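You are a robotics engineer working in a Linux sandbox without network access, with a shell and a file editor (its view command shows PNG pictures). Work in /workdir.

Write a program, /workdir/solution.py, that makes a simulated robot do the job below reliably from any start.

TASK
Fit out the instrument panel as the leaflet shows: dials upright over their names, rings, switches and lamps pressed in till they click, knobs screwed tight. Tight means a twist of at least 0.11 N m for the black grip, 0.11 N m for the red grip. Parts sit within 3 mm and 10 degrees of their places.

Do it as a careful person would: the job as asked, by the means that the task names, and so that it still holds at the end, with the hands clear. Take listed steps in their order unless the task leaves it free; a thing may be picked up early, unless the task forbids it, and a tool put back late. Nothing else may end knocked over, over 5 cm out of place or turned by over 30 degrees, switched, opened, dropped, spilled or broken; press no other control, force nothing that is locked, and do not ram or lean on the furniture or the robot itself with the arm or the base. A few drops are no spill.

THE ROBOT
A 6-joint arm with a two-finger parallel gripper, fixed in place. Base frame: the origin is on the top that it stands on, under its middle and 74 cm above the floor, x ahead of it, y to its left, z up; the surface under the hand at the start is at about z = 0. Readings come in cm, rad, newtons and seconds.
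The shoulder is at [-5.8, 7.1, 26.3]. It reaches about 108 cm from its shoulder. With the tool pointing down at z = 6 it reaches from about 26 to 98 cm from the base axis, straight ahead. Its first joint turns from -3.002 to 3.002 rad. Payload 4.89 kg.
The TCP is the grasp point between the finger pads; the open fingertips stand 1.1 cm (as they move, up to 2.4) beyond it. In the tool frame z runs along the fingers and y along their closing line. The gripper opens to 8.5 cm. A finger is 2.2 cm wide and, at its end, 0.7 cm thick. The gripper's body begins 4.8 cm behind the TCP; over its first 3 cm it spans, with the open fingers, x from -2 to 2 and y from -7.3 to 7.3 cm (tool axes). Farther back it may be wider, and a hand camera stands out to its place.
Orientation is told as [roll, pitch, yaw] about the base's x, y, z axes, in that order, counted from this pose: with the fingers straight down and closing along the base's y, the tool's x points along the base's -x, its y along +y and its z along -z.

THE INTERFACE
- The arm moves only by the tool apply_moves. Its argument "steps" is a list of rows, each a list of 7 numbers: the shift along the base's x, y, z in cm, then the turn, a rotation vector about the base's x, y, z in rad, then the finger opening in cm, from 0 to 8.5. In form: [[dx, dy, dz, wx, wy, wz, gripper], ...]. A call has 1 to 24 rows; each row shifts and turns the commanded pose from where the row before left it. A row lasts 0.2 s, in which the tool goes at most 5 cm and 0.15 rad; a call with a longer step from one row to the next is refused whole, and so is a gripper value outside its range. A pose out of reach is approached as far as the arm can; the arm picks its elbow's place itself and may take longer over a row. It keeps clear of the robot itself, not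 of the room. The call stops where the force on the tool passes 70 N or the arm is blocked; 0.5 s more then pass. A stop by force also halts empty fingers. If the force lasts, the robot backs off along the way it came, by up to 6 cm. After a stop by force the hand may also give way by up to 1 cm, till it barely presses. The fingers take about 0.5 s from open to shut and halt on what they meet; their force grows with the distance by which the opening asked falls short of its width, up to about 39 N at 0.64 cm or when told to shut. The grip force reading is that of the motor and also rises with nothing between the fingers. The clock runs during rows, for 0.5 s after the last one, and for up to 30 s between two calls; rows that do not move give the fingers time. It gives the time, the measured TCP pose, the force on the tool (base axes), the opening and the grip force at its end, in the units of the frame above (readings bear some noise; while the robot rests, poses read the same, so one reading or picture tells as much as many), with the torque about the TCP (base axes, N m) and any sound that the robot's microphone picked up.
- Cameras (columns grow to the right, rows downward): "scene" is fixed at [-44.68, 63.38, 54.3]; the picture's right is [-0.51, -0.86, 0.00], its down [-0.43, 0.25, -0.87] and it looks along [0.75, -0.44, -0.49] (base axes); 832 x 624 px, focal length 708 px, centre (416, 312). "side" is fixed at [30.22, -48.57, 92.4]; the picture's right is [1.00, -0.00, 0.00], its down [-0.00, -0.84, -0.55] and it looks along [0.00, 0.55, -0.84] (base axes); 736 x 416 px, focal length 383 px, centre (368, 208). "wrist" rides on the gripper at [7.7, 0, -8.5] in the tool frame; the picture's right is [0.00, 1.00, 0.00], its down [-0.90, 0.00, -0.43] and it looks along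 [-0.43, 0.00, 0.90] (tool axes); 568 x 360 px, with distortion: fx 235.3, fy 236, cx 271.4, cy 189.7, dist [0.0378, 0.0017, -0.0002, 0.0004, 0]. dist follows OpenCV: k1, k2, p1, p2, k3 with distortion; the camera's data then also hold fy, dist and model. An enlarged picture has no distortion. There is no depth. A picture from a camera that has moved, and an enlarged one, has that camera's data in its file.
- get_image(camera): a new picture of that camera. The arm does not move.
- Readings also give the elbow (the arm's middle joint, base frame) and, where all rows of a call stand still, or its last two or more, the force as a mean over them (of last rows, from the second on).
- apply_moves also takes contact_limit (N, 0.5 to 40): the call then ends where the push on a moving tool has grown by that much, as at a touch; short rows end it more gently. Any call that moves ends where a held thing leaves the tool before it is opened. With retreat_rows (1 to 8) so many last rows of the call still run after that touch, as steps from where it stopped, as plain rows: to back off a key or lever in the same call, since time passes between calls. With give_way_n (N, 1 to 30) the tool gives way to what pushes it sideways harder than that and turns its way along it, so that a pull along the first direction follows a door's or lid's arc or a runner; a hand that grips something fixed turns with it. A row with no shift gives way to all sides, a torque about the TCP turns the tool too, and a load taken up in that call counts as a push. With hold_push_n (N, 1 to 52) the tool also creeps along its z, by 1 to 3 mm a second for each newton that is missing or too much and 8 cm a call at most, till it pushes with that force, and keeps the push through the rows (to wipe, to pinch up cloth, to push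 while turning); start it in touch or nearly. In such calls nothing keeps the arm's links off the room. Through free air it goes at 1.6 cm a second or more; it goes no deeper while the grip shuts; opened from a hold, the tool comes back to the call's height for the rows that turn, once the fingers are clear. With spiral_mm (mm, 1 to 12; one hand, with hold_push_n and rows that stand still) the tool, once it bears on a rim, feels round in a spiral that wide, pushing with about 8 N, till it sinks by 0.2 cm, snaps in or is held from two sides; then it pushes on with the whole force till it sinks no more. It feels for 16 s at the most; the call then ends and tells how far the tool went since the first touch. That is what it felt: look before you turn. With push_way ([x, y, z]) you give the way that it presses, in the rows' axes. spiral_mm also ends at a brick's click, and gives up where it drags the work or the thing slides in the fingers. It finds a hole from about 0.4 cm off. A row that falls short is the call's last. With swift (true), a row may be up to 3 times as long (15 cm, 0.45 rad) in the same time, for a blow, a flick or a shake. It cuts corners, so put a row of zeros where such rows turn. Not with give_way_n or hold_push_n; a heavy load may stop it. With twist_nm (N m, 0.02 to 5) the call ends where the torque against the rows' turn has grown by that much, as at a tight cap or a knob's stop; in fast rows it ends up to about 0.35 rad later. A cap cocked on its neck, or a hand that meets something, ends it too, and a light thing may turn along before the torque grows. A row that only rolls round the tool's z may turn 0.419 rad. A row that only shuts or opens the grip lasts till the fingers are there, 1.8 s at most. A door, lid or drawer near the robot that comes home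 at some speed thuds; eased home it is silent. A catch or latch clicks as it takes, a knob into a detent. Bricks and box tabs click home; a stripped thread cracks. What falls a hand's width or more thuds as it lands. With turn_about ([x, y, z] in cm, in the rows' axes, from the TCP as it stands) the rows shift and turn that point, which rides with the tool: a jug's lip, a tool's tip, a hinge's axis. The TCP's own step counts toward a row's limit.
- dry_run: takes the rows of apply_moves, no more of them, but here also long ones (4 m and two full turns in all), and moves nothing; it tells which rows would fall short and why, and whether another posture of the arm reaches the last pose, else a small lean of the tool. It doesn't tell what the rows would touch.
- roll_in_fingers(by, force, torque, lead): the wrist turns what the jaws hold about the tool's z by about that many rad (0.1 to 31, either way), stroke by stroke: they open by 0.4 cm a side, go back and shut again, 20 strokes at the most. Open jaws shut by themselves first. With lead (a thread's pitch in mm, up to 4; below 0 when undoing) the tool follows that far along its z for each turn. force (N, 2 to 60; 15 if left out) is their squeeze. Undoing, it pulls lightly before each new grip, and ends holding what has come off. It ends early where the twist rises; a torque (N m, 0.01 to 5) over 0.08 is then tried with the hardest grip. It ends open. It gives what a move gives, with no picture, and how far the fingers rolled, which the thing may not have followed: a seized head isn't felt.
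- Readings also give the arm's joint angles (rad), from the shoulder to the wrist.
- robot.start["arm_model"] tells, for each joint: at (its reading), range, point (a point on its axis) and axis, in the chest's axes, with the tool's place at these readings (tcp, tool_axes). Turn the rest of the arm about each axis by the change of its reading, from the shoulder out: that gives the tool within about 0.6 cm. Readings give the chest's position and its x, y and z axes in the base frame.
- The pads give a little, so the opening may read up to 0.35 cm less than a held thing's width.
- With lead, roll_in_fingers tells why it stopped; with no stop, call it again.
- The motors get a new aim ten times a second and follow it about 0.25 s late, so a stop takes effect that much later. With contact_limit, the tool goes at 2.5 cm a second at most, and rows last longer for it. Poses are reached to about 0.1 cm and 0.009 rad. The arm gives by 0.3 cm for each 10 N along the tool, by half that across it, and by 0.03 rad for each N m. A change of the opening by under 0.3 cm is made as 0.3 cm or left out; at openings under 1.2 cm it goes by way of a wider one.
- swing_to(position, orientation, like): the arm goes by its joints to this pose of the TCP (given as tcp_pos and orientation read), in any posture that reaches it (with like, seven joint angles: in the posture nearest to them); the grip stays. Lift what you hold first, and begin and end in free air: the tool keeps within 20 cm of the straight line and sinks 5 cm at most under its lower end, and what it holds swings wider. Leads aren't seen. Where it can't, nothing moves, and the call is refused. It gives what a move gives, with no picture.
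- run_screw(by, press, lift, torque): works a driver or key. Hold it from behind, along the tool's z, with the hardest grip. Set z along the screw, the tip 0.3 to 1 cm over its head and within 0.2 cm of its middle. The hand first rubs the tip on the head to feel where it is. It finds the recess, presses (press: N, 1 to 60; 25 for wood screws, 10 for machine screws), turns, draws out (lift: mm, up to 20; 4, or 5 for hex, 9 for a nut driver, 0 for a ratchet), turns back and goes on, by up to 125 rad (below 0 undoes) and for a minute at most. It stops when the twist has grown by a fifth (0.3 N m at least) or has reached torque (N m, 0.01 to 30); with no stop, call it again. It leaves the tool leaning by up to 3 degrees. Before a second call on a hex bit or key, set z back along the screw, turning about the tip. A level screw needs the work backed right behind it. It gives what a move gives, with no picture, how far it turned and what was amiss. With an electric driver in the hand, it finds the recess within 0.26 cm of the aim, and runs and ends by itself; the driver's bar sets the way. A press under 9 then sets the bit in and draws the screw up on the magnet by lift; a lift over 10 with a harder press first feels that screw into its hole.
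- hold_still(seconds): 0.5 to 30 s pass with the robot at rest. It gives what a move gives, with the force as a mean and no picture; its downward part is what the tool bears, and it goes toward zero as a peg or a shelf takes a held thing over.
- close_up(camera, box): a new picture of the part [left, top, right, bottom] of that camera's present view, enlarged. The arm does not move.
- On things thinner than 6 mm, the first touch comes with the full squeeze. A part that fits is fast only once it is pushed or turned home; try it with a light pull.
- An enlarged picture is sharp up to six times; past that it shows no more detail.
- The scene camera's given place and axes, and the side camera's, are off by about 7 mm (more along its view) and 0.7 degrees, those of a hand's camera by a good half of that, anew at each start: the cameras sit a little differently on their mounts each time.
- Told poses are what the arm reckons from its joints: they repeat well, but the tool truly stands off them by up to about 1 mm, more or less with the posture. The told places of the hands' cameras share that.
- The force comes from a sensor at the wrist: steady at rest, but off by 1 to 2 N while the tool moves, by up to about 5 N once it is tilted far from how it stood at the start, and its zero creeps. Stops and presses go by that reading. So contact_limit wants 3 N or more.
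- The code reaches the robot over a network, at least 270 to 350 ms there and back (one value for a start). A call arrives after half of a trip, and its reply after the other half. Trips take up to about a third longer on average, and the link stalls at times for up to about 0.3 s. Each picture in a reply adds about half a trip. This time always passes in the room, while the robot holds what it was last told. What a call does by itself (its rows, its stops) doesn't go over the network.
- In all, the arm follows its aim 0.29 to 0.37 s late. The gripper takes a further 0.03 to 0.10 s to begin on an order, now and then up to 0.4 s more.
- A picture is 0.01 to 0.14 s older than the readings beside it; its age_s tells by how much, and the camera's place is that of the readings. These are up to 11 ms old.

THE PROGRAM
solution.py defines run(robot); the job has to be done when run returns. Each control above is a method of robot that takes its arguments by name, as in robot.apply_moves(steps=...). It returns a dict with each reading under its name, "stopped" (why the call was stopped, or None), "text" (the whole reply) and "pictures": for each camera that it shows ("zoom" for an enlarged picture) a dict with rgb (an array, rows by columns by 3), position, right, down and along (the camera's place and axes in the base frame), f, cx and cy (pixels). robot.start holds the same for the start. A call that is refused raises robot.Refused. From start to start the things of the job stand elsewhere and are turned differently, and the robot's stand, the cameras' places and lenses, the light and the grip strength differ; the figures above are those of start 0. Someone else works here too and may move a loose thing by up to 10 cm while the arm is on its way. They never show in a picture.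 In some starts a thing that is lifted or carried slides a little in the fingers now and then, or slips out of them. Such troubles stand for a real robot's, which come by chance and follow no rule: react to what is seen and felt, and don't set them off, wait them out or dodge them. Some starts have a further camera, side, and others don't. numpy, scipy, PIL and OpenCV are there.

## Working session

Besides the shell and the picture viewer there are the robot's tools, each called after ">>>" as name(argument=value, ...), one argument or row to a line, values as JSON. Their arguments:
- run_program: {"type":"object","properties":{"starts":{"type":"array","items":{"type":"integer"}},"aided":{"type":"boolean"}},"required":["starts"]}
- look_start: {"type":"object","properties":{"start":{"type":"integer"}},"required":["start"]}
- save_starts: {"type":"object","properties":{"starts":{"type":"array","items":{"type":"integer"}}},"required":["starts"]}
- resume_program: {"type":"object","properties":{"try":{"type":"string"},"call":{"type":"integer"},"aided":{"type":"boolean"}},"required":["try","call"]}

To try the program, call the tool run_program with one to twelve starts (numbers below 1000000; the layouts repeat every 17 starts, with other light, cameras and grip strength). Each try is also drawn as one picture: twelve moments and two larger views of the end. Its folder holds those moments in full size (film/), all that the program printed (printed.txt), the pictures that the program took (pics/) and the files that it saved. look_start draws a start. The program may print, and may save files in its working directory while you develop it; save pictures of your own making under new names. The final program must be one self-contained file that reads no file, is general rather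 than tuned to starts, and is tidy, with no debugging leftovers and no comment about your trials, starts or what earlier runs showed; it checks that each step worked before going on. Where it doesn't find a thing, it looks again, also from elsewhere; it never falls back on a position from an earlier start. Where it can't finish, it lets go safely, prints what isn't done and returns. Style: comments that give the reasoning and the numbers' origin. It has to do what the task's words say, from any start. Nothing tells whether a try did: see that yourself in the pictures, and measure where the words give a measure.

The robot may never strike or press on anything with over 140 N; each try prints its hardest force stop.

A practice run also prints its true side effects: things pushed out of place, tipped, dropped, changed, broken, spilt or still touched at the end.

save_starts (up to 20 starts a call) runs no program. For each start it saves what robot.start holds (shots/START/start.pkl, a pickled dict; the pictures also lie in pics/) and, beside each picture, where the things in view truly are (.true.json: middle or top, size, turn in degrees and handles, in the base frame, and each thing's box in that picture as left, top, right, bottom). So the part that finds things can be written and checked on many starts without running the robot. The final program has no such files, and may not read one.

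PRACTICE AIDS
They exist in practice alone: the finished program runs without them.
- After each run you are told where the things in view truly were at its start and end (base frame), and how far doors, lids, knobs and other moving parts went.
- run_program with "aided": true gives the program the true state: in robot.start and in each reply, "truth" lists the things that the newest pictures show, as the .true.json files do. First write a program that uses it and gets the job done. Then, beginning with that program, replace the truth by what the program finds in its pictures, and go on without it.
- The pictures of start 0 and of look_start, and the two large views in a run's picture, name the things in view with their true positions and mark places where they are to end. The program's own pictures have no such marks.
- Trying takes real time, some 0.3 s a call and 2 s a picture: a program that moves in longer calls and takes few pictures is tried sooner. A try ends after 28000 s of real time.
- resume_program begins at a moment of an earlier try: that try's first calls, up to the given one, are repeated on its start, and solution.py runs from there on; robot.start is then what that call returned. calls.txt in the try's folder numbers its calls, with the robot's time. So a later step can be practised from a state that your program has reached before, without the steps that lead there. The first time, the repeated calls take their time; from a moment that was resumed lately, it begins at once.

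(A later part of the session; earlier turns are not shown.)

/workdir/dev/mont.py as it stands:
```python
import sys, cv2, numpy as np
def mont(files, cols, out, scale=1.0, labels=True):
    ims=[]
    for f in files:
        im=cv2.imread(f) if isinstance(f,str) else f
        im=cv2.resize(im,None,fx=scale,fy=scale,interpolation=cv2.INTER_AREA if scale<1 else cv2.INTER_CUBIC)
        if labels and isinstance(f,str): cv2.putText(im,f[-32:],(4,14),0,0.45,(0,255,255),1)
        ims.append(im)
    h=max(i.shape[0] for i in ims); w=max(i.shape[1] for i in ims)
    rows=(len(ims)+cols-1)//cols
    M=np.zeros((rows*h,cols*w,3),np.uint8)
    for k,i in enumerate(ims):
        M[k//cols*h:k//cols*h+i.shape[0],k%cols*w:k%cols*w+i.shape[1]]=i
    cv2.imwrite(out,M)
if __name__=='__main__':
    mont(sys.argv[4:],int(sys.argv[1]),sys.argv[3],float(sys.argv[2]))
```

```bash
cd /workdir && cat src/60_fitter.py
```

```text
# ---------------------------------------------------------------------------------------------
# Fetching and fitting
# ---------------------------------------------------------------------------------------------

# How each kind of part is handled, measured from pictures and by touch:
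#   tips   the fingertips' height when it is picked up
#   rise   how much higher it stands in its seat
#   entry  how far it goes down into or onto its seat (a knob: before it is turned)
Handling = namedtuple("Handling", "tips rise entry")
HANDLING = {"gauge": Handling(2.36, 1.8, 2.1), "ring": Handling(0.4, 4.0, 1.3), "toggle": Handling(2.2, 1.9, 1.4),
            "lens": Handling(2.65, 1.9, 1.2), "key": Handling(2.8, 2.3, 1.4), "knob": Handling(0.3, 6.3, 0.6)}
# What clicks in is pressed from above with the fingertips: on the ring's band, or either side of the
# lever.  A dome takes one fingertip alone, since two that share its top chatter on it.  These are
# the opening, how far the hand stands aside, and the height of the pressed surface when home.
PRESSES = {"ring": (4.2, 0.0, 5.62), "toggle": (1.25, 0.0, 5.05), "lens": (1.3, 1.0, 5.75)}
KEYED = ("gauge", "toggle", "key")      # these must keep their turn
HOVER = 1.6         # the last stop over a seat: room for a part that has slid down in the fingers
HOME = 0.4          # a part that stands no higher than this is in its seat; on a rim it stands 0.6 to 2.2 high
FEEL, CREEP = 0.25, 0.13    # cm a row where a touch is possible, and where it is sure: the impact grows with the speed
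ALL_ROUND = np.arange(24) * np.pi / 12
LEANS = (0.0, 0.2, -0.2, 0.35, -0.35, 0.5, -0.5, 0.65, -0.65, 0.8, -0.8, 0.95)
# What to put up with, in rising order: a swing to the wrist's other posture, a leaning hand, setting a
# part down to grip it anew, and a swing with the part in hand, which takes it 30 cm high.
SWING_COST, LEAN_COST, REGRIP_COST, LOADED_SWING_COST = 1.0, 2.5, 4.5, 9.0
Way = namedtuple("Way", "cost pose back posture gap part", defaults=[None])


def measure(view, part, white):
    """Fits one expected part."""
    if part.kind == "gauge":        # in its seat, a ring may cover the dial's edge
        return fit_gauge(view, part.xy, part.z, 1.95 if part.z else 2.4)
    if part.kind == "ring":
        return fit_ring(view, part.xy, part.z)
    return fit_outline(view, part, white, turns=(-0.15, 0.0, 0.15))


def askew(seen, part, degrees):
    """A seat leaves a part no room to shift, but one that stands high on the rim looks 0.7 cm off and more."""
    return (seen.name != part.name or abs(wrap(seen.angle - part.angle)) > np.radians(degrees)
            or np.linalg.norm(seen.xy - part.xy) > 0.6)


def headings_for(part):
    """The jaws close square to a part's axis, and on the flats of toggle and key."""
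    if part.kind in ("toggle", "key") or part.endwise:
        return np.arctan2(*part.R[1::-1, part.across]) + np.array([0.5, -0.5]) * np.pi
    headings = np.arctan2(*part.R[1::-1, 2]) + ALL_ROUND
    return headings[abs(unit(headings + np.pi / 2) @ part.R[:2, 2]) < 0.13]


def tips_drop(width, lean):
    """How far the fingertips' lowest corner is below the TCP."""
    return tip_reach(width) * np.cos(lean) + 1.1 * abs(np.sin(lean))


def grasp_pose(part, heading, lean=0.0):
    """The pose whose fingertips reach 0.7 cm below the place where the part is best held, but stay off
    what it lies on.  A leaning finger has a corner lowest, and bears best with that corner under the place."""
    place = part.hold if part.endwise else part.placed(np.array([0, 0, HANDLING[part.kind].tips + 0.7]))
    p = place - Pose((0, 0, 0), heading, lean).R @ [-1.1 * np.clip(lean / 0.8, -1, 1), 0, tip_reach(part.width)]
    return Pose(at_height(p, max(place[2] - 0.7, part.foot + 0.2) + tips_drop(part.width, lean)), heading, lean)


def righted(part, grasp):
    """A fallen part and the grasp on it, as they are once the hand's lean has turned it upright.  The
    hand turns it by 1.8 rad at the most, so one that is upside down only gets onto its side."""
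    if not part.fallen or part.endwise:
        return part, grasp
    tip, z = np.arctan2(part.R[:2, 2] @ unit(grasp.heading), part.R[2, 2]), part.z
    if abs(tip) > 1.9:
        tip, z = tip - np.sign(tip) * np.pi / 2, part.middle[2] - part.width / 2
    turn = Rotation.from_rotvec(-tip * grasp.R[:, 1])
    return (Part(part.name, part.xy, grasp.heading + (1 - part.across) * np.pi / 2, part.score, z),
            Pose(part.middle + turn.apply(grasp.p - part.middle), grasp.heading, grasp.lean - tip))


def carried(grasp, part, xy, turn, z=0.0):
    """The tool's pose that takes a part, gripped at `grasp`, to another place, turn and height.  If the
    fingers reach below where a stem begins, they stay that much higher and the part drops the rest."""
    width, (part, grasp) = part.width, righted(part, grasp)
    lowest = RACK_TOP * (part.kind in ON_RACKS) + 0.1 + tips_drop(width, grasp.lean)
    p = at_height(xy + turn2(turn) @ (grasp.p[:2] - part.xy), z + max(grasp.p[2] - part.z, lowest))
    return Pose(p, grasp.heading + turn, grasp.lean)


def stands_up(part, grasp):
    """Whether the hand can stand a part on the bench: it has no stem, and the lean stays within bounds."""
    return part.kind not in ON_RACKS and not part.endwise and min(LEANS) <= righted(part, grasp)[1].lean <= max(LEANS)


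def on_bench(grasp, part, xy, turn):
    """The tool's pose that puts a part on the bench: upright if it can, else as it lay."""
    if stands_up(part, grasp):
        return carried(grasp, part, xy, turn)
    p = at_height(xy + turn2(turn) @ (grasp.p[:2] - part.xy), grasp.p[2] - part.foot)
    return Pose(p, grasp.heading + turn, grasp.lean)


class Fitter:
    def __init__(self, robot):
        self.arm = Arm(robot)
        self.kin, self.mover = self.arm.kin, Mover(self.arm)
        self.bench = Bench(self.arm, self.mover)
        self.held = None        # the part in the hand, as it stood when it was gripped
        self.taken = None       # the way by which it was taken, with the tool's pose at the grip
        self.tried = []         # the grips tried in this step
        self.astray = None      # a part that was let go in its seat, till it has passed its check
        self.lost = None        # the name of a part that may have fallen, and where to look first

    # --- Choosing ways -------------------------------------------------------------------------

    def ways(self, pose, gaps, solids, height, plumb=None):
        """The ways to come down to a pose from `height` above it, in either posture.  Down to `plumb`
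        above it, a leaning hand may come along its fingers.  The cost counts the joints' travel, and
        things that stand within 0.8 cm beside the fingers."""
        up, back = np.array([0.0, 0.0, 1.0]), -pose.R[:, 2]
        for posture in (USUAL, FLIPPED):
            joints = self.kin.allows(pose, posture, 0.03)
            if joints is None:
                continue
            for straight in (height, 3.0, plumb) if plumb and pose.lean else (height,):
                path = [pose.shifted(straight * up), pose.shifted(straight * up + (height - straight) / back[2] * back)]
                if (all(self.kin.allows(step, posture, 0.03) is not None for step in path)
                        and clearance(self.mover.skin(between(pose, path[0], 4) + between(*path, 4), OPEN),
                                      self.mover.solids) > 1.3):
                    break
            else:
                continue
            moving = 0.08 * abs(joints - self.arm.reading["joint angles"]).max()
            for choice, gap in enumerate(gaps):
                skin = hand_points(gap) @ pose.R.T + pose.p
                body = skin[hand_points(gap)[:, 2] < -6]    # its points lie far enough apart to miss a stud
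                if clearance(skin, solids) > 0.05 and skin[:, 2].min() > 0.1 and clearance(body, self.bench.studs) > 1:
                    room = np.array([solid.distance(skin + 0.6 * up).min() for solid in solids])
                    yield Way(moving + 0.5 * choice + 4 * (np.maximum(0.8 - room, 0) ** 2).sum(),
                              pose, path, posture, gap)

    def go_above(self, ways, gap=None):
        """Goes to the top of the cheapest way that the robot's dry run passes all along, also 4 mm
        nearer to its base, which leaves room to correct the aim.  Returns that way, or None."""
        ways, swing = list(ways), SWING_COST if self.held is None else LOADED_SWING_COST
        for _ in range(min(len(ways), 60)):
            way = ways.pop(np.argmin([way.cost + swing * (way.posture != self.arm.posture) for way in ways]))
            inward = at_height(-0.4 * unit(self.kin.bearing(way.pose.p)), 0.0)
            then = [way.back[0], way.pose] + [pose.shifted(inward) for pose in (way.pose, *way.back)]
            if self.mover.reach(way.back[-1], way.posture, gap, then):
                return way
        return None

    def around_seat(self, seat, but=None):
        return [solid for solid in self.bench.obstacles(but) if -0.3 < solid.distance(at_height(seat, 4.0)) < 22]

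    def ways_to_seat(self, part, grasp, seat):
        """The ways to bring a part, gripped at `grasp`, to its seat.  Only an upright hand turns a knob,
        and a fallen part that can stand on the bench gets a proper grip there first."""
        if (part.kind == "knob" and grasp.lean) or (part.fallen and part.kind not in ON_RACKS) or part.endwise:
            return []
        how, solids = HANDLING[part.kind], self.around_seat(seat, part)
        turns = ALL_ROUND - grasp.heading
        if part.kind in KEYED:
            turns = self.bench.panel.angle - righted(part, grasp)[0].angle + np.pi * np.arange(1 + part.fallen)
        return [way for turn in turns for way in self.ways(carried(grasp, part, seat, turn, how.rise),
                                                           [part.width + 0.9], solids, how.entry + HOVER)]

    def ways_to_pick(self, part, seat, leans):
        """The ways to pick a part up, with the cost of getting it into its seat."""
        solids = [solid for solid in self.bench.obstacles(but=part) if solid.distance(part.middle) < 22]
        gaps, onward = [part.width + 1.3, part.width + 0.7], {}
        plumb = 3.0 if part.kind in ON_RACKS or part.z else 0.5     # a stem has to be drawn out straight
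        for lean in leans:
            for heading in headings_for(part):
                for way in self.ways(grasp_pose(part, heading, lean), gaps, solids, OVER_ALL + 0.3 - part.foot, plumb):
                    key = (heading * (part.kind in KEYED or part.fallen), lean)
                    if key not in onward:
                        onward[key] = self.ways_to_seat(part, way.pose, seat)
                    later = [to.cost + LOADED_SWING_COST * (to.posture != way.posture) for to in onward[key]]
                    if stands_up(part, way.pose):
                        later.append(REGRIP_COST)
                    elif part.fallen:       # it can at least be moved to where the hand has room to lean
                        later.append(3 * REGRIP_COST)
                    if later:
                        leaning = LEAN_COST * (lean != 0) + 3 * (lean ** 2 + righted(part, way.pose)[1].lean ** 2)
                        yield way._replace(cost=way.cost + leaning + min(later) + 3 * (part.score < SURE[part.kind]),
                                           part=part)

    # --- Picking up ----------------------------------------------------------------------------

    def close_look(self, part):
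        around = at_height(level_grid(part.xy, part.radius + 1.0, part.radius + 1.0), part.middle[2])
        return measure(self.arm.look(around), part, self.bench.white)

    def holds(self, part):
        return abs(self.arm.width - part.width) < 0.3

    def go_to_pick(self, parts, seat):
        """Goes over the handiest of the parts.  The hand leans only where an upright one doesn't get at
        any: close to the arm's base, or at the end of its reach.  Grips that have failed cost more.  Returns
        the way, or None."""
        for leans, limit in ((LEANS[:1], LEAN_COST + 1), (LEANS, np.inf)):
            ways = [way._replace(cost=way.cost + sum(2.0 for pose in self.tried
                                                     if np.linalg.norm(pose.p - way.pose.p) < 2
                                                     and abs(wrap(pose.heading - way.pose.heading)) < 0.8))
                    for part in parts for way in self.ways_to_pick(part, seat, leans)]
            way = self.go_above((way for way in ways if way.cost < limit), OPEN)
            if way is not None:
                self.tried.append(way.pose)
                return way
        return None

    def pick(self, name, seat):
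        """Picks up a part of this name.  Things may have been moved since they were last seen, so
        the grip is aimed by pictures from right above, and planned anew if they differ."""
        near = None
        for _ in range(8):
            if not self.bench.search([name], near):
                self.lost = name, self.bench.panel.origin if near is None else near
                raise Trouble("it was not found")
            parts = self.bench.named(name)
            if name not in ("bezel ring", "toggle"):
                parts = [max(parts, key=lambda part: part.score)]
            way = self.go_to_pick(parts, seat)
            if way is None:     # the part, or what seems to be in the way, may have been misread
                near = parts[0].xy
                self.bench.forget_around(near)
                continue
            part = way.part
            near = part.xy
            self.bench.look()
            seen = self.close_look(next((new for new in self.bench.named(name)
                                         if np.linalg.norm(new.xy - near) < 2), part))
            self.bench.forget(part)
            if seen.score < 0.92 * SURE[seen.kind]:
                continue
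            self.bench.parts.append(seen)
            aimed = grasp_pose(seen, way.pose.heading + (seen.angle - part.angle) * (seen.kind in ("toggle", "key")),
                               way.pose.lean)
            skin = hand_points(way.gap) @ aimed.R.T + aimed.p
            if (seen.name == name and np.linalg.norm(seen.xy - part.xy) < 0.6
                    and clearance(skin, self.bench.obstacles(but=seen)) > 0):
                if self.grip(seen, aimed, way):
                    return
        raise Trouble("it could not be gripped")

    def recover(self, seat):
        """Finds the lost part and picks it up, unless it has landed where the usual search sees it."""
        for _ in range(2):
            part = self.bench.find_fallen(*self.lost)
            if part is None or (part.tilt < 0.2 and abs(part.z) < 0.4):
                self.lost = None
                self.bench.look()
                return
            self.lost = part.name, part.xy
            way = self.go_to_pick([part], seat)
< truncated lines 256-273 >
...len:
            down = arm.go(path[0], pose, step=FEEL, contact_limit=7)
        else:
            down = arm.go(pose.at(pose.p[2] + 5.1 - how.tips), rest=0) and arm.go(pose, step=FEEL, contact_limit=7)
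        if down:
            arm.settle(pose)
            arm.jaws(max(part.width - 1.0, 0.0))    # the full force; shut any further, empty fingers would reach lower
        if not down or not self.holds(part):
            arm.jaws(way.gap)
            self.back_out(path)
            return False
        self.bench.forget(part)
        self.held, self.astray, self.lost = part, None, None
        # A part in a rack or seat pulls the hand to its middle, and is drawn out from there so as not to rub.
        pull = (arm.p - pose.p) @ pose.R[:, 1] * pose.R[:, 1]
        self.taken = way._replace(pose=Pose(arm.p - pull, pose.heading, pose.lean), back=path)
        self.mover.load = (part.body - pose.p) @ pose.R
        drawn = pose.shifted(pull + [0, 0, min(2.0, path[0].p[2] - pose.p[2])])
        arm.go(pose.shifted(pull), drawn, step=0.6, rest=0)
        self.back_out([step.shifted(pull) for step in path])
        if not self.holds(part):
            raise Trouble("it was lost in lifting")
        return True

    def let_go(self, gap):
        self.arm.jaws(gap)
        self.held, self.mover.load = None, np.zeros((0, 3))

    # --- Putting down --------------------------------------------------------------------------

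    def rise(self, z):
        """Straight up.  Fingers that pressed on something may be told that they have lost it."""
        for _ in range(3):
            if self.arm.go(self.arm.pose.at(z)):
                return
        raise Trouble("the hand cannot rise")

    def touch_down(self, z):
        """Creeps straight down to a height at most; True if the tool met something.  A stop with the
        arm blocked elsewhere is no touch to push on from."""
        through = self.arm.go(self.arm.pose.at(z), step=CREEP, contact_limit=5, rest=0)
        return not through and "blocked" not in self.arm.reading["text"]

    def ease(self):
        """Takes a push off the tool, down to about 3 N, so that nothing jumps when the jaws open."""
        if self.arm.force[2] > 4:
            self.arm.go(self.arm.pose.shifted([0, 0, 0.03 * (self.arm.force[2] - 3)]))

    def caught(self):
        """Whether the held part is held from both sides.  A move of 3 mm to either side meets with
        over 9 N in all in a seat, and with 4 N of friction at most on a rim."""
        arm = self.arm
        pose, pushes = arm.pose, []
        for side in (1, -1):
            arm.go(pose.shifted(0.3 * side * pose.R[:, 1]), step=CREEP, rest=2)
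            pushes.append(-side * arm.force @ pose.R[:, 1])
        arm.go(pose)
        return sum(pushes) > 7

    def insert(self, way):
        """Lowers the held part from the top of a way into a seat.  If it stops high, a push takes it over
        a chamfer; else it is on the rim, where a spiral finds the hole, or it has slid down in the
        fingers and is in all the same."""
        arm, how, home = self.arm, HANDLING[self.held.kind], way.pose.p[2]
        hover = way.pose.at(home + how.entry + HOVER)
        arm.heard = ""
        arm.settle(hover)
        inside = self.touch_down(home - 0.6)
        for search in ({}, {"spiral_mm": 5}):
            if inside and arm.p[2] > home + HOME and self.holds(self.held):
                arm.rows(arm.still(5), hold_push_n=10, push_way=[0, 0, -1], **search)
        self.ease()
        if self.clicked():      # a part that snaps home may leave the fingers with that
            return
        if inside and np.linalg.norm(arm.p - way.pose.p) > HOME:
            overlap = SHAPES[self.held.kind][:, 2].max() - how.tips     # it cannot have slid further than this
            inside = arm.p[2] - home < overlap + 0.25 and self.caught()
        if not inside or not self.holds(self.held):
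            self.rise(hover.p[2])
            raise Trouble("it did not go into its seat")

    def lay(self, way, part):
        """Comes down a way till the held part rests, and leaves it there as `part`.  One that had fallen
        may settle any way up."""
        self.arm.go(way.back[0], way.pose.shifted([0, 0, -0.6]), step=CREEP, contact_limit=5, rest=0)
        if self.arm.p[2] < way.pose.p[2] + HOVER:
            if self.held.fallen:
                self.lost = part.name, part.xy
            else:
                self.bench.parts.append(part)
            self.let_go(way.gap)
        self.back_out(way.back)

    def put_on_bench(self):
        """Puts the held part on a free spot that an upright hand comes down to in either posture.  One
        that had fallen gets room for a leaning hand."""
        part, grasp = self.held, self.taken.pose
        solids = self.bench.obstacles()
        spots = self.bench.panel.to_base(level_grid((0, -8), (46, 14), 2.0).reshape(-1, 2))
        room = np.min([solid.distance(at_height(spots, 1.0)) for solid in solids], axis=0) - part.radius
        costs = np.linalg.norm(spots - self.arm.p[:2], axis=1) + 10 * np.maximum((12 if part.fallen else 5) - room, 0)
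        gaps = [part.width + 1.0]
        handy = (spot for spot in spots[np.argsort(costs)]
                 if all(self.kin.allows(Pose(at_height(spot, z), self.kin.bearing(spot) + 1.2), posture, 0.1)
                        is not None for posture in (USUAL, FLIPPED) for z in (2.0, 15.0)))
        for spot in islice(handy, 12):
            way = self.go_above(way for turn in ALL_ROUND[::2]
                                for way in self.ways(on_bench(grasp, part, spot, turn), gaps, solids, OVER_ALL + 0.3))
            if way is not None:
                self.lay(way, Part(part.name, spot, part.angle + way.pose.heading - grasp.heading, part.score))
            if self.held is None:
                return

    def put_back(self):
        """Puts the held part back where it was taken from."""
        part, way = self.held, self.taken
        if not self.mover.reach(way.back[-1], way.posture):
            return
        if part.fallen or (part.kind not in ON_RACKS and not part.z):
            return self.lay(way, part)
        self.arm.go(way.back[0])
        self.insert(way)
        self.let_go(way.gap)
        if part.z:
            self.astray = part
        else:
            self.bench.parts.append(part)
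        self.back_out(way.back)

    def put_away(self):
        """Frees the hand.  A part with a stem stands only in its rack."""
        if not self.holds(self.held):
            self.lost = self.held.name, self.arm.p[:2]
            self.let_go(self.arm.width)
        if self.held is not None and (self.held.kind not in ON_RACKS or self.held.fallen):
            self.put_on_bench()
        if self.held is not None:
            self.put_back()
        if self.held is not None:
            raise Trouble("there is no place to set it down")

    # --- Fitting -------------------------------------------------------------------------------

    def clicked(self):
        return re.search(r"heard:.*(snap|click)", self.arm.heard) is not None

    def press(self, part):
        """Presses a seated part from above, harder and harder, till it clicks."""
        arm = self.arm
        gap, aside, top = PRESSES[part.kind]
        # A toggle's head leaves room beside its lever only along its long side.
        headings = part.angle + np.array([0, np.pi]) if part.kind == "toggle" else arm.pose.heading + ALL_ROUND
        poses = [Pose(at_height(part.xy + side * aside * unit(heading + np.pi / 2), top + tip_reach(gap)), heading)
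                 for heading in headings for side in ((1, -1) if aside else (0,))]
        # The arm gives outwards under load, which a single finger bears best if it is the inner one.
        way = self.go_above((way._replace(cost=way.cost - 0.4 * self.kin.radius(pose.p)) for pose in poses
                             for way in self.ways(pose, [gap], self.around_seat(part.xy), 3.5)), gap)
        if way is None:
            raise Trouble("there is no way to press it")
        if abs(arm.width - gap) > 0.3:
            arm.jaws(gap)
        arm.settle(way.pose.shifted([0, 0, 1.2]))
        # Unclicked, a part stands up to 0.25 cm high; whatever is met much sooner is not to be forced.
        if self.touch_down(way.pose.p[2] - 0.4) and arm.p[2] < way.pose.p[2] + 0.8:
            for force in (24, 37, 50):      # push fits take 45 N at the most
                if not self.clicked():
                    arm.rows(arm.still(6), hold_push_n=force)
        self.rise(way.back[-1].p[2])
        if not self.clicked():
            raise Trouble("it did not click")

    def roll(self, by, torque=0.22):
        """Turns a knob along its thread (M6, pitch 1 mm), up to twice the twist that the task asks
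        for.  Returns how far, and why it stopped."""
        reply = self.arm.call("roll_in_fingers", by=by, force=15, torque=torque, lead=1.0 if by > 0 else -1.0)
        self.arm.resync()
        self.arm.gap = 0.0 if "still held" in reply["text"] else self.arm.width
        rolled = re.search(r"fingers rolled: ([-\d.]+)", reply["text"])
        return abs(float(rolled.group(1))) if rolled else 0.0, "".join(re.findall(r"stopped:.*", reply["text"]))

    def screw(self, way):
        """Turns a knob down its stud.  The stud has six turns of thread; a knob that is tight before
        four is cross-threaded, and is taken off again."""
        arm, rolled, why = self.arm, 0.0, ""
        slid = arm.p[2] - way.pose.p[2]
        if abs(slid) > HOME:    # after one turn the jaws are open, and can take the knob at its proper depth
            rolled, why = self.roll(2 * np.pi)
            arm.go(arm.pose.shifted([0, 0, -slid]), step=CREEP, contact_limit=5)
        while not why and rolled < 60:
            more, why = self.roll(24)
            rolled += max(more, 1.0)
        tight = "rose to the torque" in why and rolled > 25
        if tight or "still held" not in self.roll(-31, 0.3)[1]:
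            self.let_go(way.gap)
        self.rise(way.back[-1].p[2] + 1.0)
        if not tight:
            raise Trouble("it did not get tight")

    def seen_in_seat(self, part):
        """Looks at a part in its seat; in glare or shade also from other sides, and takes the best look."""
        looks = [self.close_look(part)]
        for turn in (0.0, 1.6, -1.6):
            if (looks[-1].score < SURE[part.kind]
                    and self.bench.go_over_panel(self.bench.panel.from_base(part.xy), 13, turn)):
                looks.append(self.close_look(part))
        best = max(looks, key=lambda seen: seen.score)
        return best if best.score > 0.7 * SURE[part.kind] else None

    def inspect(self, part):
        """A part that has been let go must be within half the turn allowed."""
        self.astray = self.seen_in_seat(part)
        if self.astray is None:
            self.lost = part.name, part.xy
            raise Trouble("it is not to be seen in its seat")
        if askew(self.astray, part, 5):
            raise Trouble("it sits askew")

    def check_dial(self, seat):
        """A ring that rubs on its way down may turn the dial.  Then it comes off again, and the dial's
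        step is taken up anew."""
        dial = min(self.bench.fitted, key=lambda part: np.linalg.norm(part.xy - seat))
        seen = self.seen_in_seat(dial)
        if seen is not None and askew(seen, dial, 7):
            self.retake(seat)
            if self.held is not None:
                self.put_away()
            self.astray = seen
            self.bench.fitted.remove(dial)
            self.bench.left.insert(0, (dial.name, self.bench.left[0][1]))
            raise Trouble("it turned its dial")

    def retake(self, seat):
        """Grips the part that was let go in its seat, if it is still there."""
        way = self.go_to_pick([self.astray], seat)
        if way is None:
            raise Trouble("there is no way to take it out again")
        if not self.grip(self.astray, way.pose, way):
            self.astray, self.lost = None, (self.astray.name, seat)

    def bring(self, name, seat):
        """Gets a part of this name over its seat, and returns the way down."""
        for _ in range(6):
            if self.held is None and self.astray is not None:
                self.retake(seat)
            if self.held is None and self.lost is not None:
                self.recover(seat)
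            if self.held is None:
                self.pick(name, seat)
            if self.held.name == name:
                way = self.go_above(way for way in self.ways_to_seat(self.held, self.taken.pose, seat)
                                    if way.posture == self.arm.posture or self.held.kind in ON_RACKS)
                if way is not None and self.holds(self.held):
                    return way
            self.put_away()
        raise Trouble("its seat is out of reach")

    def fit(self, name, seat):
        way = self.bring(name, seat)
        part = Part(name, seat, self.bench.panel.angle, self.held.score, HANDLING[self.held.kind].rise)
        self.insert(way)
        if part.kind == "knob":
            self.screw(way)
        else:
            self.astray = part
            self.let_go(way.gap)
            self.rise(OVER_ALL + 1.5)
            if part.kind not in PRESSES:
                self.inspect(part)
            elif not self.clicked():
                if part.kind == "ring":
                    self.check_dial(seat)
                self.press(part)
        self.astray, self.tried = None, []
        self.bench.fitted.append(part)

    def work(self):
        """Does the steps in their order, with four tries for each.  After a trouble the part is gripped
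        anew, which also mends a grip gone askew."""
        troubles = []
        while self.bench.left:
            name, seat = step = self.bench.left[0]
            try:
                self.fit(name, self.bench.panel.to_base(seat))
                self.bench.left.pop(0)
            except Trouble:
                troubles.append(step)
                if troubles.count(step) == 4:
                    raise
                if self.held is not None:
                    with suppress(Trouble):
                        self.put_away()

    def withdraw(self):
        """Ends with an empty hand, well over the panel."""
        with suppress(Trouble):
            if self.held is not None:
                self.put_away()
        with suppress(Trouble):
            if self.held is not None:
                height = self.arm.p[2]
                self.arm.go(self.arm.pose.at(0.0), step=FEEL, contact_limit=5)
                self.let_go(self.arm.width + 1.0)
                self.rise(height)
            for posture in (self.arm.posture, USUAL) if self.bench.panel is not None else ():
                if any(self.bench.go_over_panel((0, 0), 20, turn, posture) for turn in ALL_ROUND[::3]):
                    break
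```

```bash
cd /workdir && sed -n 252,276p src/60_fitter.py; sed -n 270,325p runs/046_start10211/trace.txt | cut -c1-260
```

```text
                self.bench.look()
                return
            self.lost = part.name, part.xy
            way = self.go_to_pick([part], seat)
            if way is None and abs(part.R[2, 2]) < 0.35:    # fingers 2.2 cm wide have 0.6 cm to spare either side
                way = self.go_to_pick([Endwise(part, aside) for aside in (0.0, 0.6, -0.6)], seat)
            if way is not None and self.grip(way.part, way.pose, way):
                return
        raise Trouble("it has fallen where it cannot be gripped")

    def back_out(self, path):
        """Leaves along a path, or straight for its end if that is barred."""
        if not self.arm.go(*path) and not self.arm.go(path[-1]):
            raise Trouble("the hand cannot back out")

    def grip(self, part, pose, way):
        """Grips a part at a pose close to the way's, and lifts it.  False if it isn't there."""
        arm, how = self.arm, HANDLING[part.kind]
        path = [Pose(step.p + pose.p - way.pose.p, pose.heading, pose.lean) for step in way.back]
        arm.go(path[1], gap=way.gap, rest=2)
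        # Down to the height of the tallest loose part at speed, then feeling for anything in the way.
        if pose.lean or part.z or part.fallen:
            down = arm.go(path[0], pose, step=FEEL, contact_limit=7)
        else:
            down = arm.go(pose.at(pose.p[2] + 5.1 - how.tips), rest=0) and arm.go(pose, step=FEEL, contact_limit=7)
    >> stopped in row 24: the force on the tool changed by as much as was asked
==   in 0.14 [0.01 0.02]  
#264 apply g/jaws t 466.1 p [40.72, 50.12, 6.41] o [0.002, 0.001, 0.789] F [-0.12, -0.53, 0.81] T [0.09, 0.03, 0.0] gap 6.52 0.1 
#265 apply g/rise t 467.6 p [40.74, 50.12, 10.49] o [0.002, 0.001, 0.789] F [-0.2, -0.8, 0.2] T [0.11, -0.03, -0.01] gap 6.52 0.2 
   [pic 35 close_look]
==   check horizon gauge [0.   0.09] -0.2 0.97
#269 apply g/follow t 470.5 p [40.73, 50.1, 11.19] o [0.002, 0.001, 0.789] F [-0.5, -0.5, 0.2] T [0.06, -0.07, -0.02] gap 4.2 0.0 
#270 apply g/settle t 471.8 p [40.75, 50.12, 8.9] o [0.002, 0.001, 0.789] F [-0.5, -0.6, 0.6] T [0.09, -0.06, 0.0] gap 4.2 0.1 
#271 apply g/touch_down t 475.1 p [40.74, 50.13, 7.93] o [0.002, 0.001, 0.789] F [-0.2, -0.6, 1.5] T [0.07, -0.02, 0.0] gap 4.2 0.2 {'contact_limit': 5}
    >> stopped in row 12: the force on the tool changed by as much as was asked
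#272 apply g/press t 477.9 p [40.78, 50.14, 7.74] o [0.0, -0.007, 0.789] F [-3.91, -4.58, 20.89] T [0.02, 0.08, 0.01] gap 4.16 5.2 {'hold_push_n': 24}
    >> heard: snap
#273 apply g/rise t 479.1 p [40.73, 50.09, 10.85] o [0.0, -0.001, 0.789] F [-0.5, -0.7, 0.0] T [0.11, -0.05, -0.02] gap 4.32 0.1 
    >> stopped in row 2: the held thing left the tool; the commanded pose is now the measured one
#274 apply g/rise t 480.4 p [40.71, 50.08, 11.29] o [0.0, -0.001, 0.789] F [-0.3, -0.6, -0.2] T [0.09, -0.03, -0.03] gap 4.32 0.0 
==   pressed 24
== bezel ring 480.4 1 #274
#277 apply g/follow t 485.4 p [35.42, 2.95, 11.63] o [0.0, -0.002, 0.525] F [-0.2, -0.3, 0.4] T [0.04, -0.01, 0.0] gap 8.48 0.0 
   [pic 36 look]
   [pic 37 close_look]
==   seen bezel ring [0.21 0.29] 0.0 0.35
#280 apply g/grip t 488.8 p [35.29, 3.12, 11.64] o [0.0, -0.002, 0.525] F [-0.16, -0.5, 0.43] T [0.08, 0.0, 0.0] gap 6.88 0.0 
#281 apply g/grip t 490.1 p [35.26, 3.09, 6.98] o [0.0, -0.002, 0.525] F [-0.2, -0.8, 0.8] T [0.1, -0.02, 0.01] gap 6.88 0.2 
#282 apply g/grip t 495.1 p [35.3, 3.1, 2.25] o [0.0, -0.002, 0.525] F [-0.4, -0.3, 0.7] T [0.04, -0.04, 0.01] gap 6.88 0.1 {'contact_limit': 7}
#283 apply g/settle t 496.4 p [35.3, 3.1, 2.25] o [0.0, -0.002, 0.525] F [-0.4, -0.6, 0.5] T [0.1, -0.05, 0.01] gap 6.88 0.0 
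#284 apply g/settle t 497.8 p [35.3, 3.1, 2.25] o [0.0, -0.002, 0.525] F [-0.7, -0.5, 0.8] T [0.07, -0.08, 0.02] gap 6.88 0.1 
#285 apply g/settle t 499.2 p [35.3, 3.1, 2.25] o [0.0, -0.002, 0.525] F [-0.4, -0.6, 0.6] T [0.08, -0.04, 0.02] gap 6.88 0.1 
#286 apply g/jaws t 501.0 p [35.36, 3.16, 2.27] o [0.0, -0.002, 0.525] F [-0.66, -0.56, 0.89] T [0.09, -0.05, 0.01] gap 5.52 39.2 
#287 apply g/grip t 502.9 p [35.24, 3.12, 4.26] o [0.0, -0.002, 0.525] F [-0.3, -0.8, -0.1] T [0.12, -0.02, -0.02] gap 5.52 40.0 
#288 apply g/back_out t 504.7 p [35.26, 3.13, 11.57] o [0.0, -0.002, 0.525] F [-0.91, -0.58, 0.13] T [0.1, 0.01, -0.02] gap 5.52 39.2 
#291 apply g/follow t 508.9 p [39.57, 42.39, 9.19] o [-0.002, -0.005, 0.783] F [-0.6, -0.6, 0.2] T [0.08, -0.08, 0.0] gap 5.52 39.0 
#292 apply g/settle t 510.2 p [39.56, 42.36, 9.18] o [-0.002, -0.003, 0.783] F [-0.7, -0.7, 0.2] T [0.09, -0.08, 0.0] gap 5.52 39.6 
#293 apply g/settle t 511.5 p [39.59, 42.27, 9.15] o [-0.002, -0.003, 0.783] F [-0.4, -0.5, 0.0] T [0.06, -0.05, 0.0] gap 5.52 39.6 
#294 apply g/settle t 512.9 p [39.64, 42.39, 9.16] o [-0.002, -0.003, 0.783] F [-0.1, -0.6, 0.3] T [0.08, 0.0, -0.01] gap 5.52 39.3 
#295 apply g/touch_down t 517.3 p [39.64, 42.4, 7.29] o [-0.002, -0.003, 0.783] F [-1.0, -0.3, 0.2] T [0.05, -0.14, -0.01] gap 5.52 39.6 {'contact_limit': 5}
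    >> stopped in row 18: the force on the tool changed by as much as was asked
==   shove from z 7.29
#296 apply g/insert t 519.3 p [39.62, 42.34, 6.63] o [-0.002, -0.007, 0.784] F [-1.98, -2.15, 4.76] T [0.09, -0.12, 0.01] gap 5.52 39.4 {'hold_push_n': 10, 'push_way': [0, 0, -1]}
#297 apply g/ease t 520.6 p [39.62, 42.35, 6.62] o [-0.002, -0.005, 0.784] F [-2.2, -2.1, 6.2] T [0.09, -0.11, 0.0] gap 5.52 39.0 
==   in 0.35 [ 0.02 -0.01]  
#298 apply g/jaws t 522.8 p [39.63, 42.35, 6.65] o [-0.002, -0.005, 0.784] F [-0.38, -0.77, 0.7] T [0.12, -0.03, 0.01] gap 6.4 0.1 
#299 apply g/rise t 524.2 p [39.63, 42.35, 10.39] o [-0.002, -0.005, 0.784] F [-0.2, -1.0, 0.2] T [0.13, -0.01, -0.02] gap 6.4 0.1 
   [pic 38 close_look]
==   check fuel gauge [-0.3   0.09] -145.0 0.38
#302 apply g/follow t 527.6 p [39.6, 42.38, 12.84] o [0.005, 0.002, 0.007] F [-0.5, -0.3, 0.2] T [0.03, -0.06, -0.02] gap 6.4 0.0 
   [pic 39 close_look]
==   check fuel gauge [-0.26 -0.09] -144.0 0.38
#305 apply g/follow t 532.0 p [39.58, 42.26, 13.01] o [0.005, 0.001, 1.604] F [-0.6, -0.7, 0.4] T [0.09, -0.07, -0.01] gap 6.4 0.1 
   [pic 40 close_look]
==   check fuel gauge [0.   0.44] -161.2 0.39
#308 apply g/follow t 538.6 p [39.6, 42.27, 12.94] o [0.005, 0.002, -1.593] F [-0.3, -0.5, 0.2] T [0.07, -0.02, 0.0] gap 6.4 0.1 
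#309 apply g/follow t 539.7 p [39.6, 42.27, 12.94] o [0.005, 0.002, -1.592] F [-0.43, -0.52, 0.32] T [0.05, -0.04, -0.01] gap 6.4 0.0 
   [pic 41 close_look]
==   check fuel gauge [ 0.23 -0.4 ] -132.1 0.45
#313 apply g/follow t 542.6 p [39.51, 42.21, 11.51] o [0.004, 0.002, -1.566] F [-0.5, -0.5, 0.4] T [0.06, -0.04, 0.02] gap 8.52 0.0 
#314 apply g/grip t 544.4 p [39.51, 42.22, 11.63] o [0.004, 0.002, -1.566] F [-0.62, -0.39, 0.36] T [0.08, -0.13, 0.0] gap 6.8 0.0 
```

```bash
cd /workdir && cat dev/show.py; ls runs/046_start10211/pics | sed -n 25,60p
```

```text
import sys,pickle,cv2,glob,numpy as np
sys.path.insert(0,'/workdir/dev')
from mont import mont
def rundir(a):
    a=str(a)
    if a=='last': return sorted(glob.glob('/workdir/runs/*'))[-1]
    if ':' in a: n,s=a.split(':'); return '/workdir/runs/%03d_start%s'%(int(n),s)
    return glob.glob('/workdir/runs/%03d_*'%int(a))[0]
if __name__=='__main__':
    cols=int(sys.argv[2]); W=int(sys.argv[3]); ims=[]
    for run in sys.argv[1].split(','):
        L=pickle.load(open(rundir(run)+'/log.pkl','rb')); idx=[]
        for a in sys.argv[4:]:
            if a[0].isdigit():
                a=a.split('-'); idx+=list(range(int(a[0]),int(a[-1])+1))
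            else: idx+=[i for i,l in enumerate(L) if a in l['tag']]
        for i in idx:
            if i>=len(L): continue
            im=L[i]['pic']['rgb'][...,::-1]; s=min(W/im.shape[1],W*.7/im.shape[0]); im=cv2.resize(im,None,fx=s,fy=s,interpolation=cv2.INTER_AREA if s<1 else cv2.INTER_CUBIC)
            cv2.putText(im,'%d %s'%(i,L[i]['tag']),(4,14),0,0.5,(0,255,255),1); ims.append(im)
    mont(ims,cols,'/workdir/dev/m1.png')
052_wrist.json
052_wrist.png
058_wrist.json
058_wrist.png
062_wrist.json
062_wrist.png
067_wrist.json
067_wrist.png
068_zoom.json
068_zoom.png
092_zoom.json
092_zoom.png
097_wrist.json
097_wrist.png
098_zoom.json
098_zoom.png
126_zoom.json
126_zoom.png
131_wrist.json
131_wrist.png
132_zoom.json
132_zoom.png
153_zoom.json
153_zoom.png
157_wrist.json
157_wrist.png
158_zoom.json
158_zoom.png
181_zoom.json
181_zoom.png
185_wrist.json
185_wrist.png
186_zoom.json
186_zoom.png
208_zoom.json
208_zoom.png
```

```bash
cd /workdir && sed -n 326,350p runs/046_start10211/trace.txt | cut -c1-260; python3 dev/show.py 46:10211 4 420 35-43 && echo ok
```

```text
#315 apply g/grip t 549.7 p [39.68, 42.2, 7.18] o [0.01, 0.0, -1.568] F [-0.4, -0.6, 0.6] T [0.08, -0.04, -0.01] gap 6.8 0.1 {'contact_limit': 7}
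    >> stopped in row 22: the force on the tool changed by as much as was asked
#316 apply g/jaws t 551.2 p [39.56, 42.27, 7.22] o [0.003, -0.004, -1.567] F [-0.44, -1.02, 0.99] T [0.14, -0.08, -0.01] gap 6.84 0.2 
#317 apply g/back_out t 552.8 p [39.43, 42.31, 11.59] o [-0.007, 0.002, -1.567] F [-0.91, -0.9, 0.35] T [0.08, -0.07, -0.02] gap 6.8 0.1 
==   grip False lean 0.0 posture 1 gap 6.8
==   !! check_dial it turned its dial
==   !! fit it turned its dial
== altitude gauge 552.8 1 #317
#320 apply g/follow t 559.4 p [39.69, 41.86, 13.55] o [-0.008, -0.002, 1.569] F [-0.7, -0.6, 0.1] T [0.08, -0.07, -0.01] gap 8.52 0.1 
#321 apply g/follow t 561.0 p [39.69, 41.87, 13.75] o [-0.009, -0.002, 1.831] F [-0.7, -0.8, -0.4] T [0.11, -0.1, -0.01] gap 8.52 0.2 
#322 apply g/grip t 563.2 p [39.69, 41.87, 13.74] o [-0.009, 0.0, 1.829] F [-0.54, -0.83, -0.37] T [0.12, -0.11, -0.01] gap 6.12 0.1 
#323 apply g/grip t 568.9 p [39.7, 41.9, 7.94] o [-0.009, 0.0, 1.829] F [-0.3, -0.7, 0.6] T [0.1, -0.04, 0.0] gap 6.12 0.1 {'contact_limit': 7}
#324 apply g/grip t 570.9 p [39.79, 41.92, 7.44] o [-0.014, -0.002, 1.831] F [-0.3, 0.0, 2.4] T [0.12, -0.08, 0.02] gap 6.12 0.7 {'contact_limit': 7}
    >> stopped in row 5: the force on the tool changed by as much as was asked
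#325 apply g/jaws t 572.4 p [39.72, 41.86, 7.49] o [-0.01, -0.002, 1.831] F [-0.43, -0.09, 1.72] T [0.09, -0.06, 0.0] gap 6.12 0.4 
#326 apply g/back_out t 574.2 p [39.71, 41.87, 13.61] o [-0.01, -0.002, 1.831] F [-0.67, -0.7, 0.53] T [0.04, -0.05, -0.02] gap 6.12 0.1 
==   grip False lean 0.0 posture 1 gap 6.12
#328 apply g/follow t 575.9 p [40.5, 38.44, 14.42] o [-0.01, -0.002, 1.831] F [-0.6, -0.3, 0.0] T [0.04, -0.06, -0.01] gap 8.52 0.0 
   [pic 42 views_round]
#331 apply g/follow t 581.1 p [35.53, 43.4, 14.43] o [-0.009, 0.0, -0.262] F [-0.1, -0.8, 0.3] T [0.12, -0.01, 0.0] gap 8.52 0.1 
   [pic 43 views_round]
#334 apply g/follow t 587.7 p [43.49, 41.24, 14.41] o [-0.01, -0.002, 2.883] F [-0.5, -0.3, 0.2] T [0.03, -0.05, -0.01] gap 8.52 0.1 
#335 apply g/follow t 588.9 p [43.48, 41.25, 14.43] o [-0.01, 0.0, 2.881] F [-0.56, -0.35, 0.32] T [0.02, -0.07, -0.01] gap 8.52 0.1 
   [pic 44 views_round]
==   fallen fuel gauge 42 3 12 [39.9 42.3  4.2] tilt 19 score 0.57 true []
ok
```

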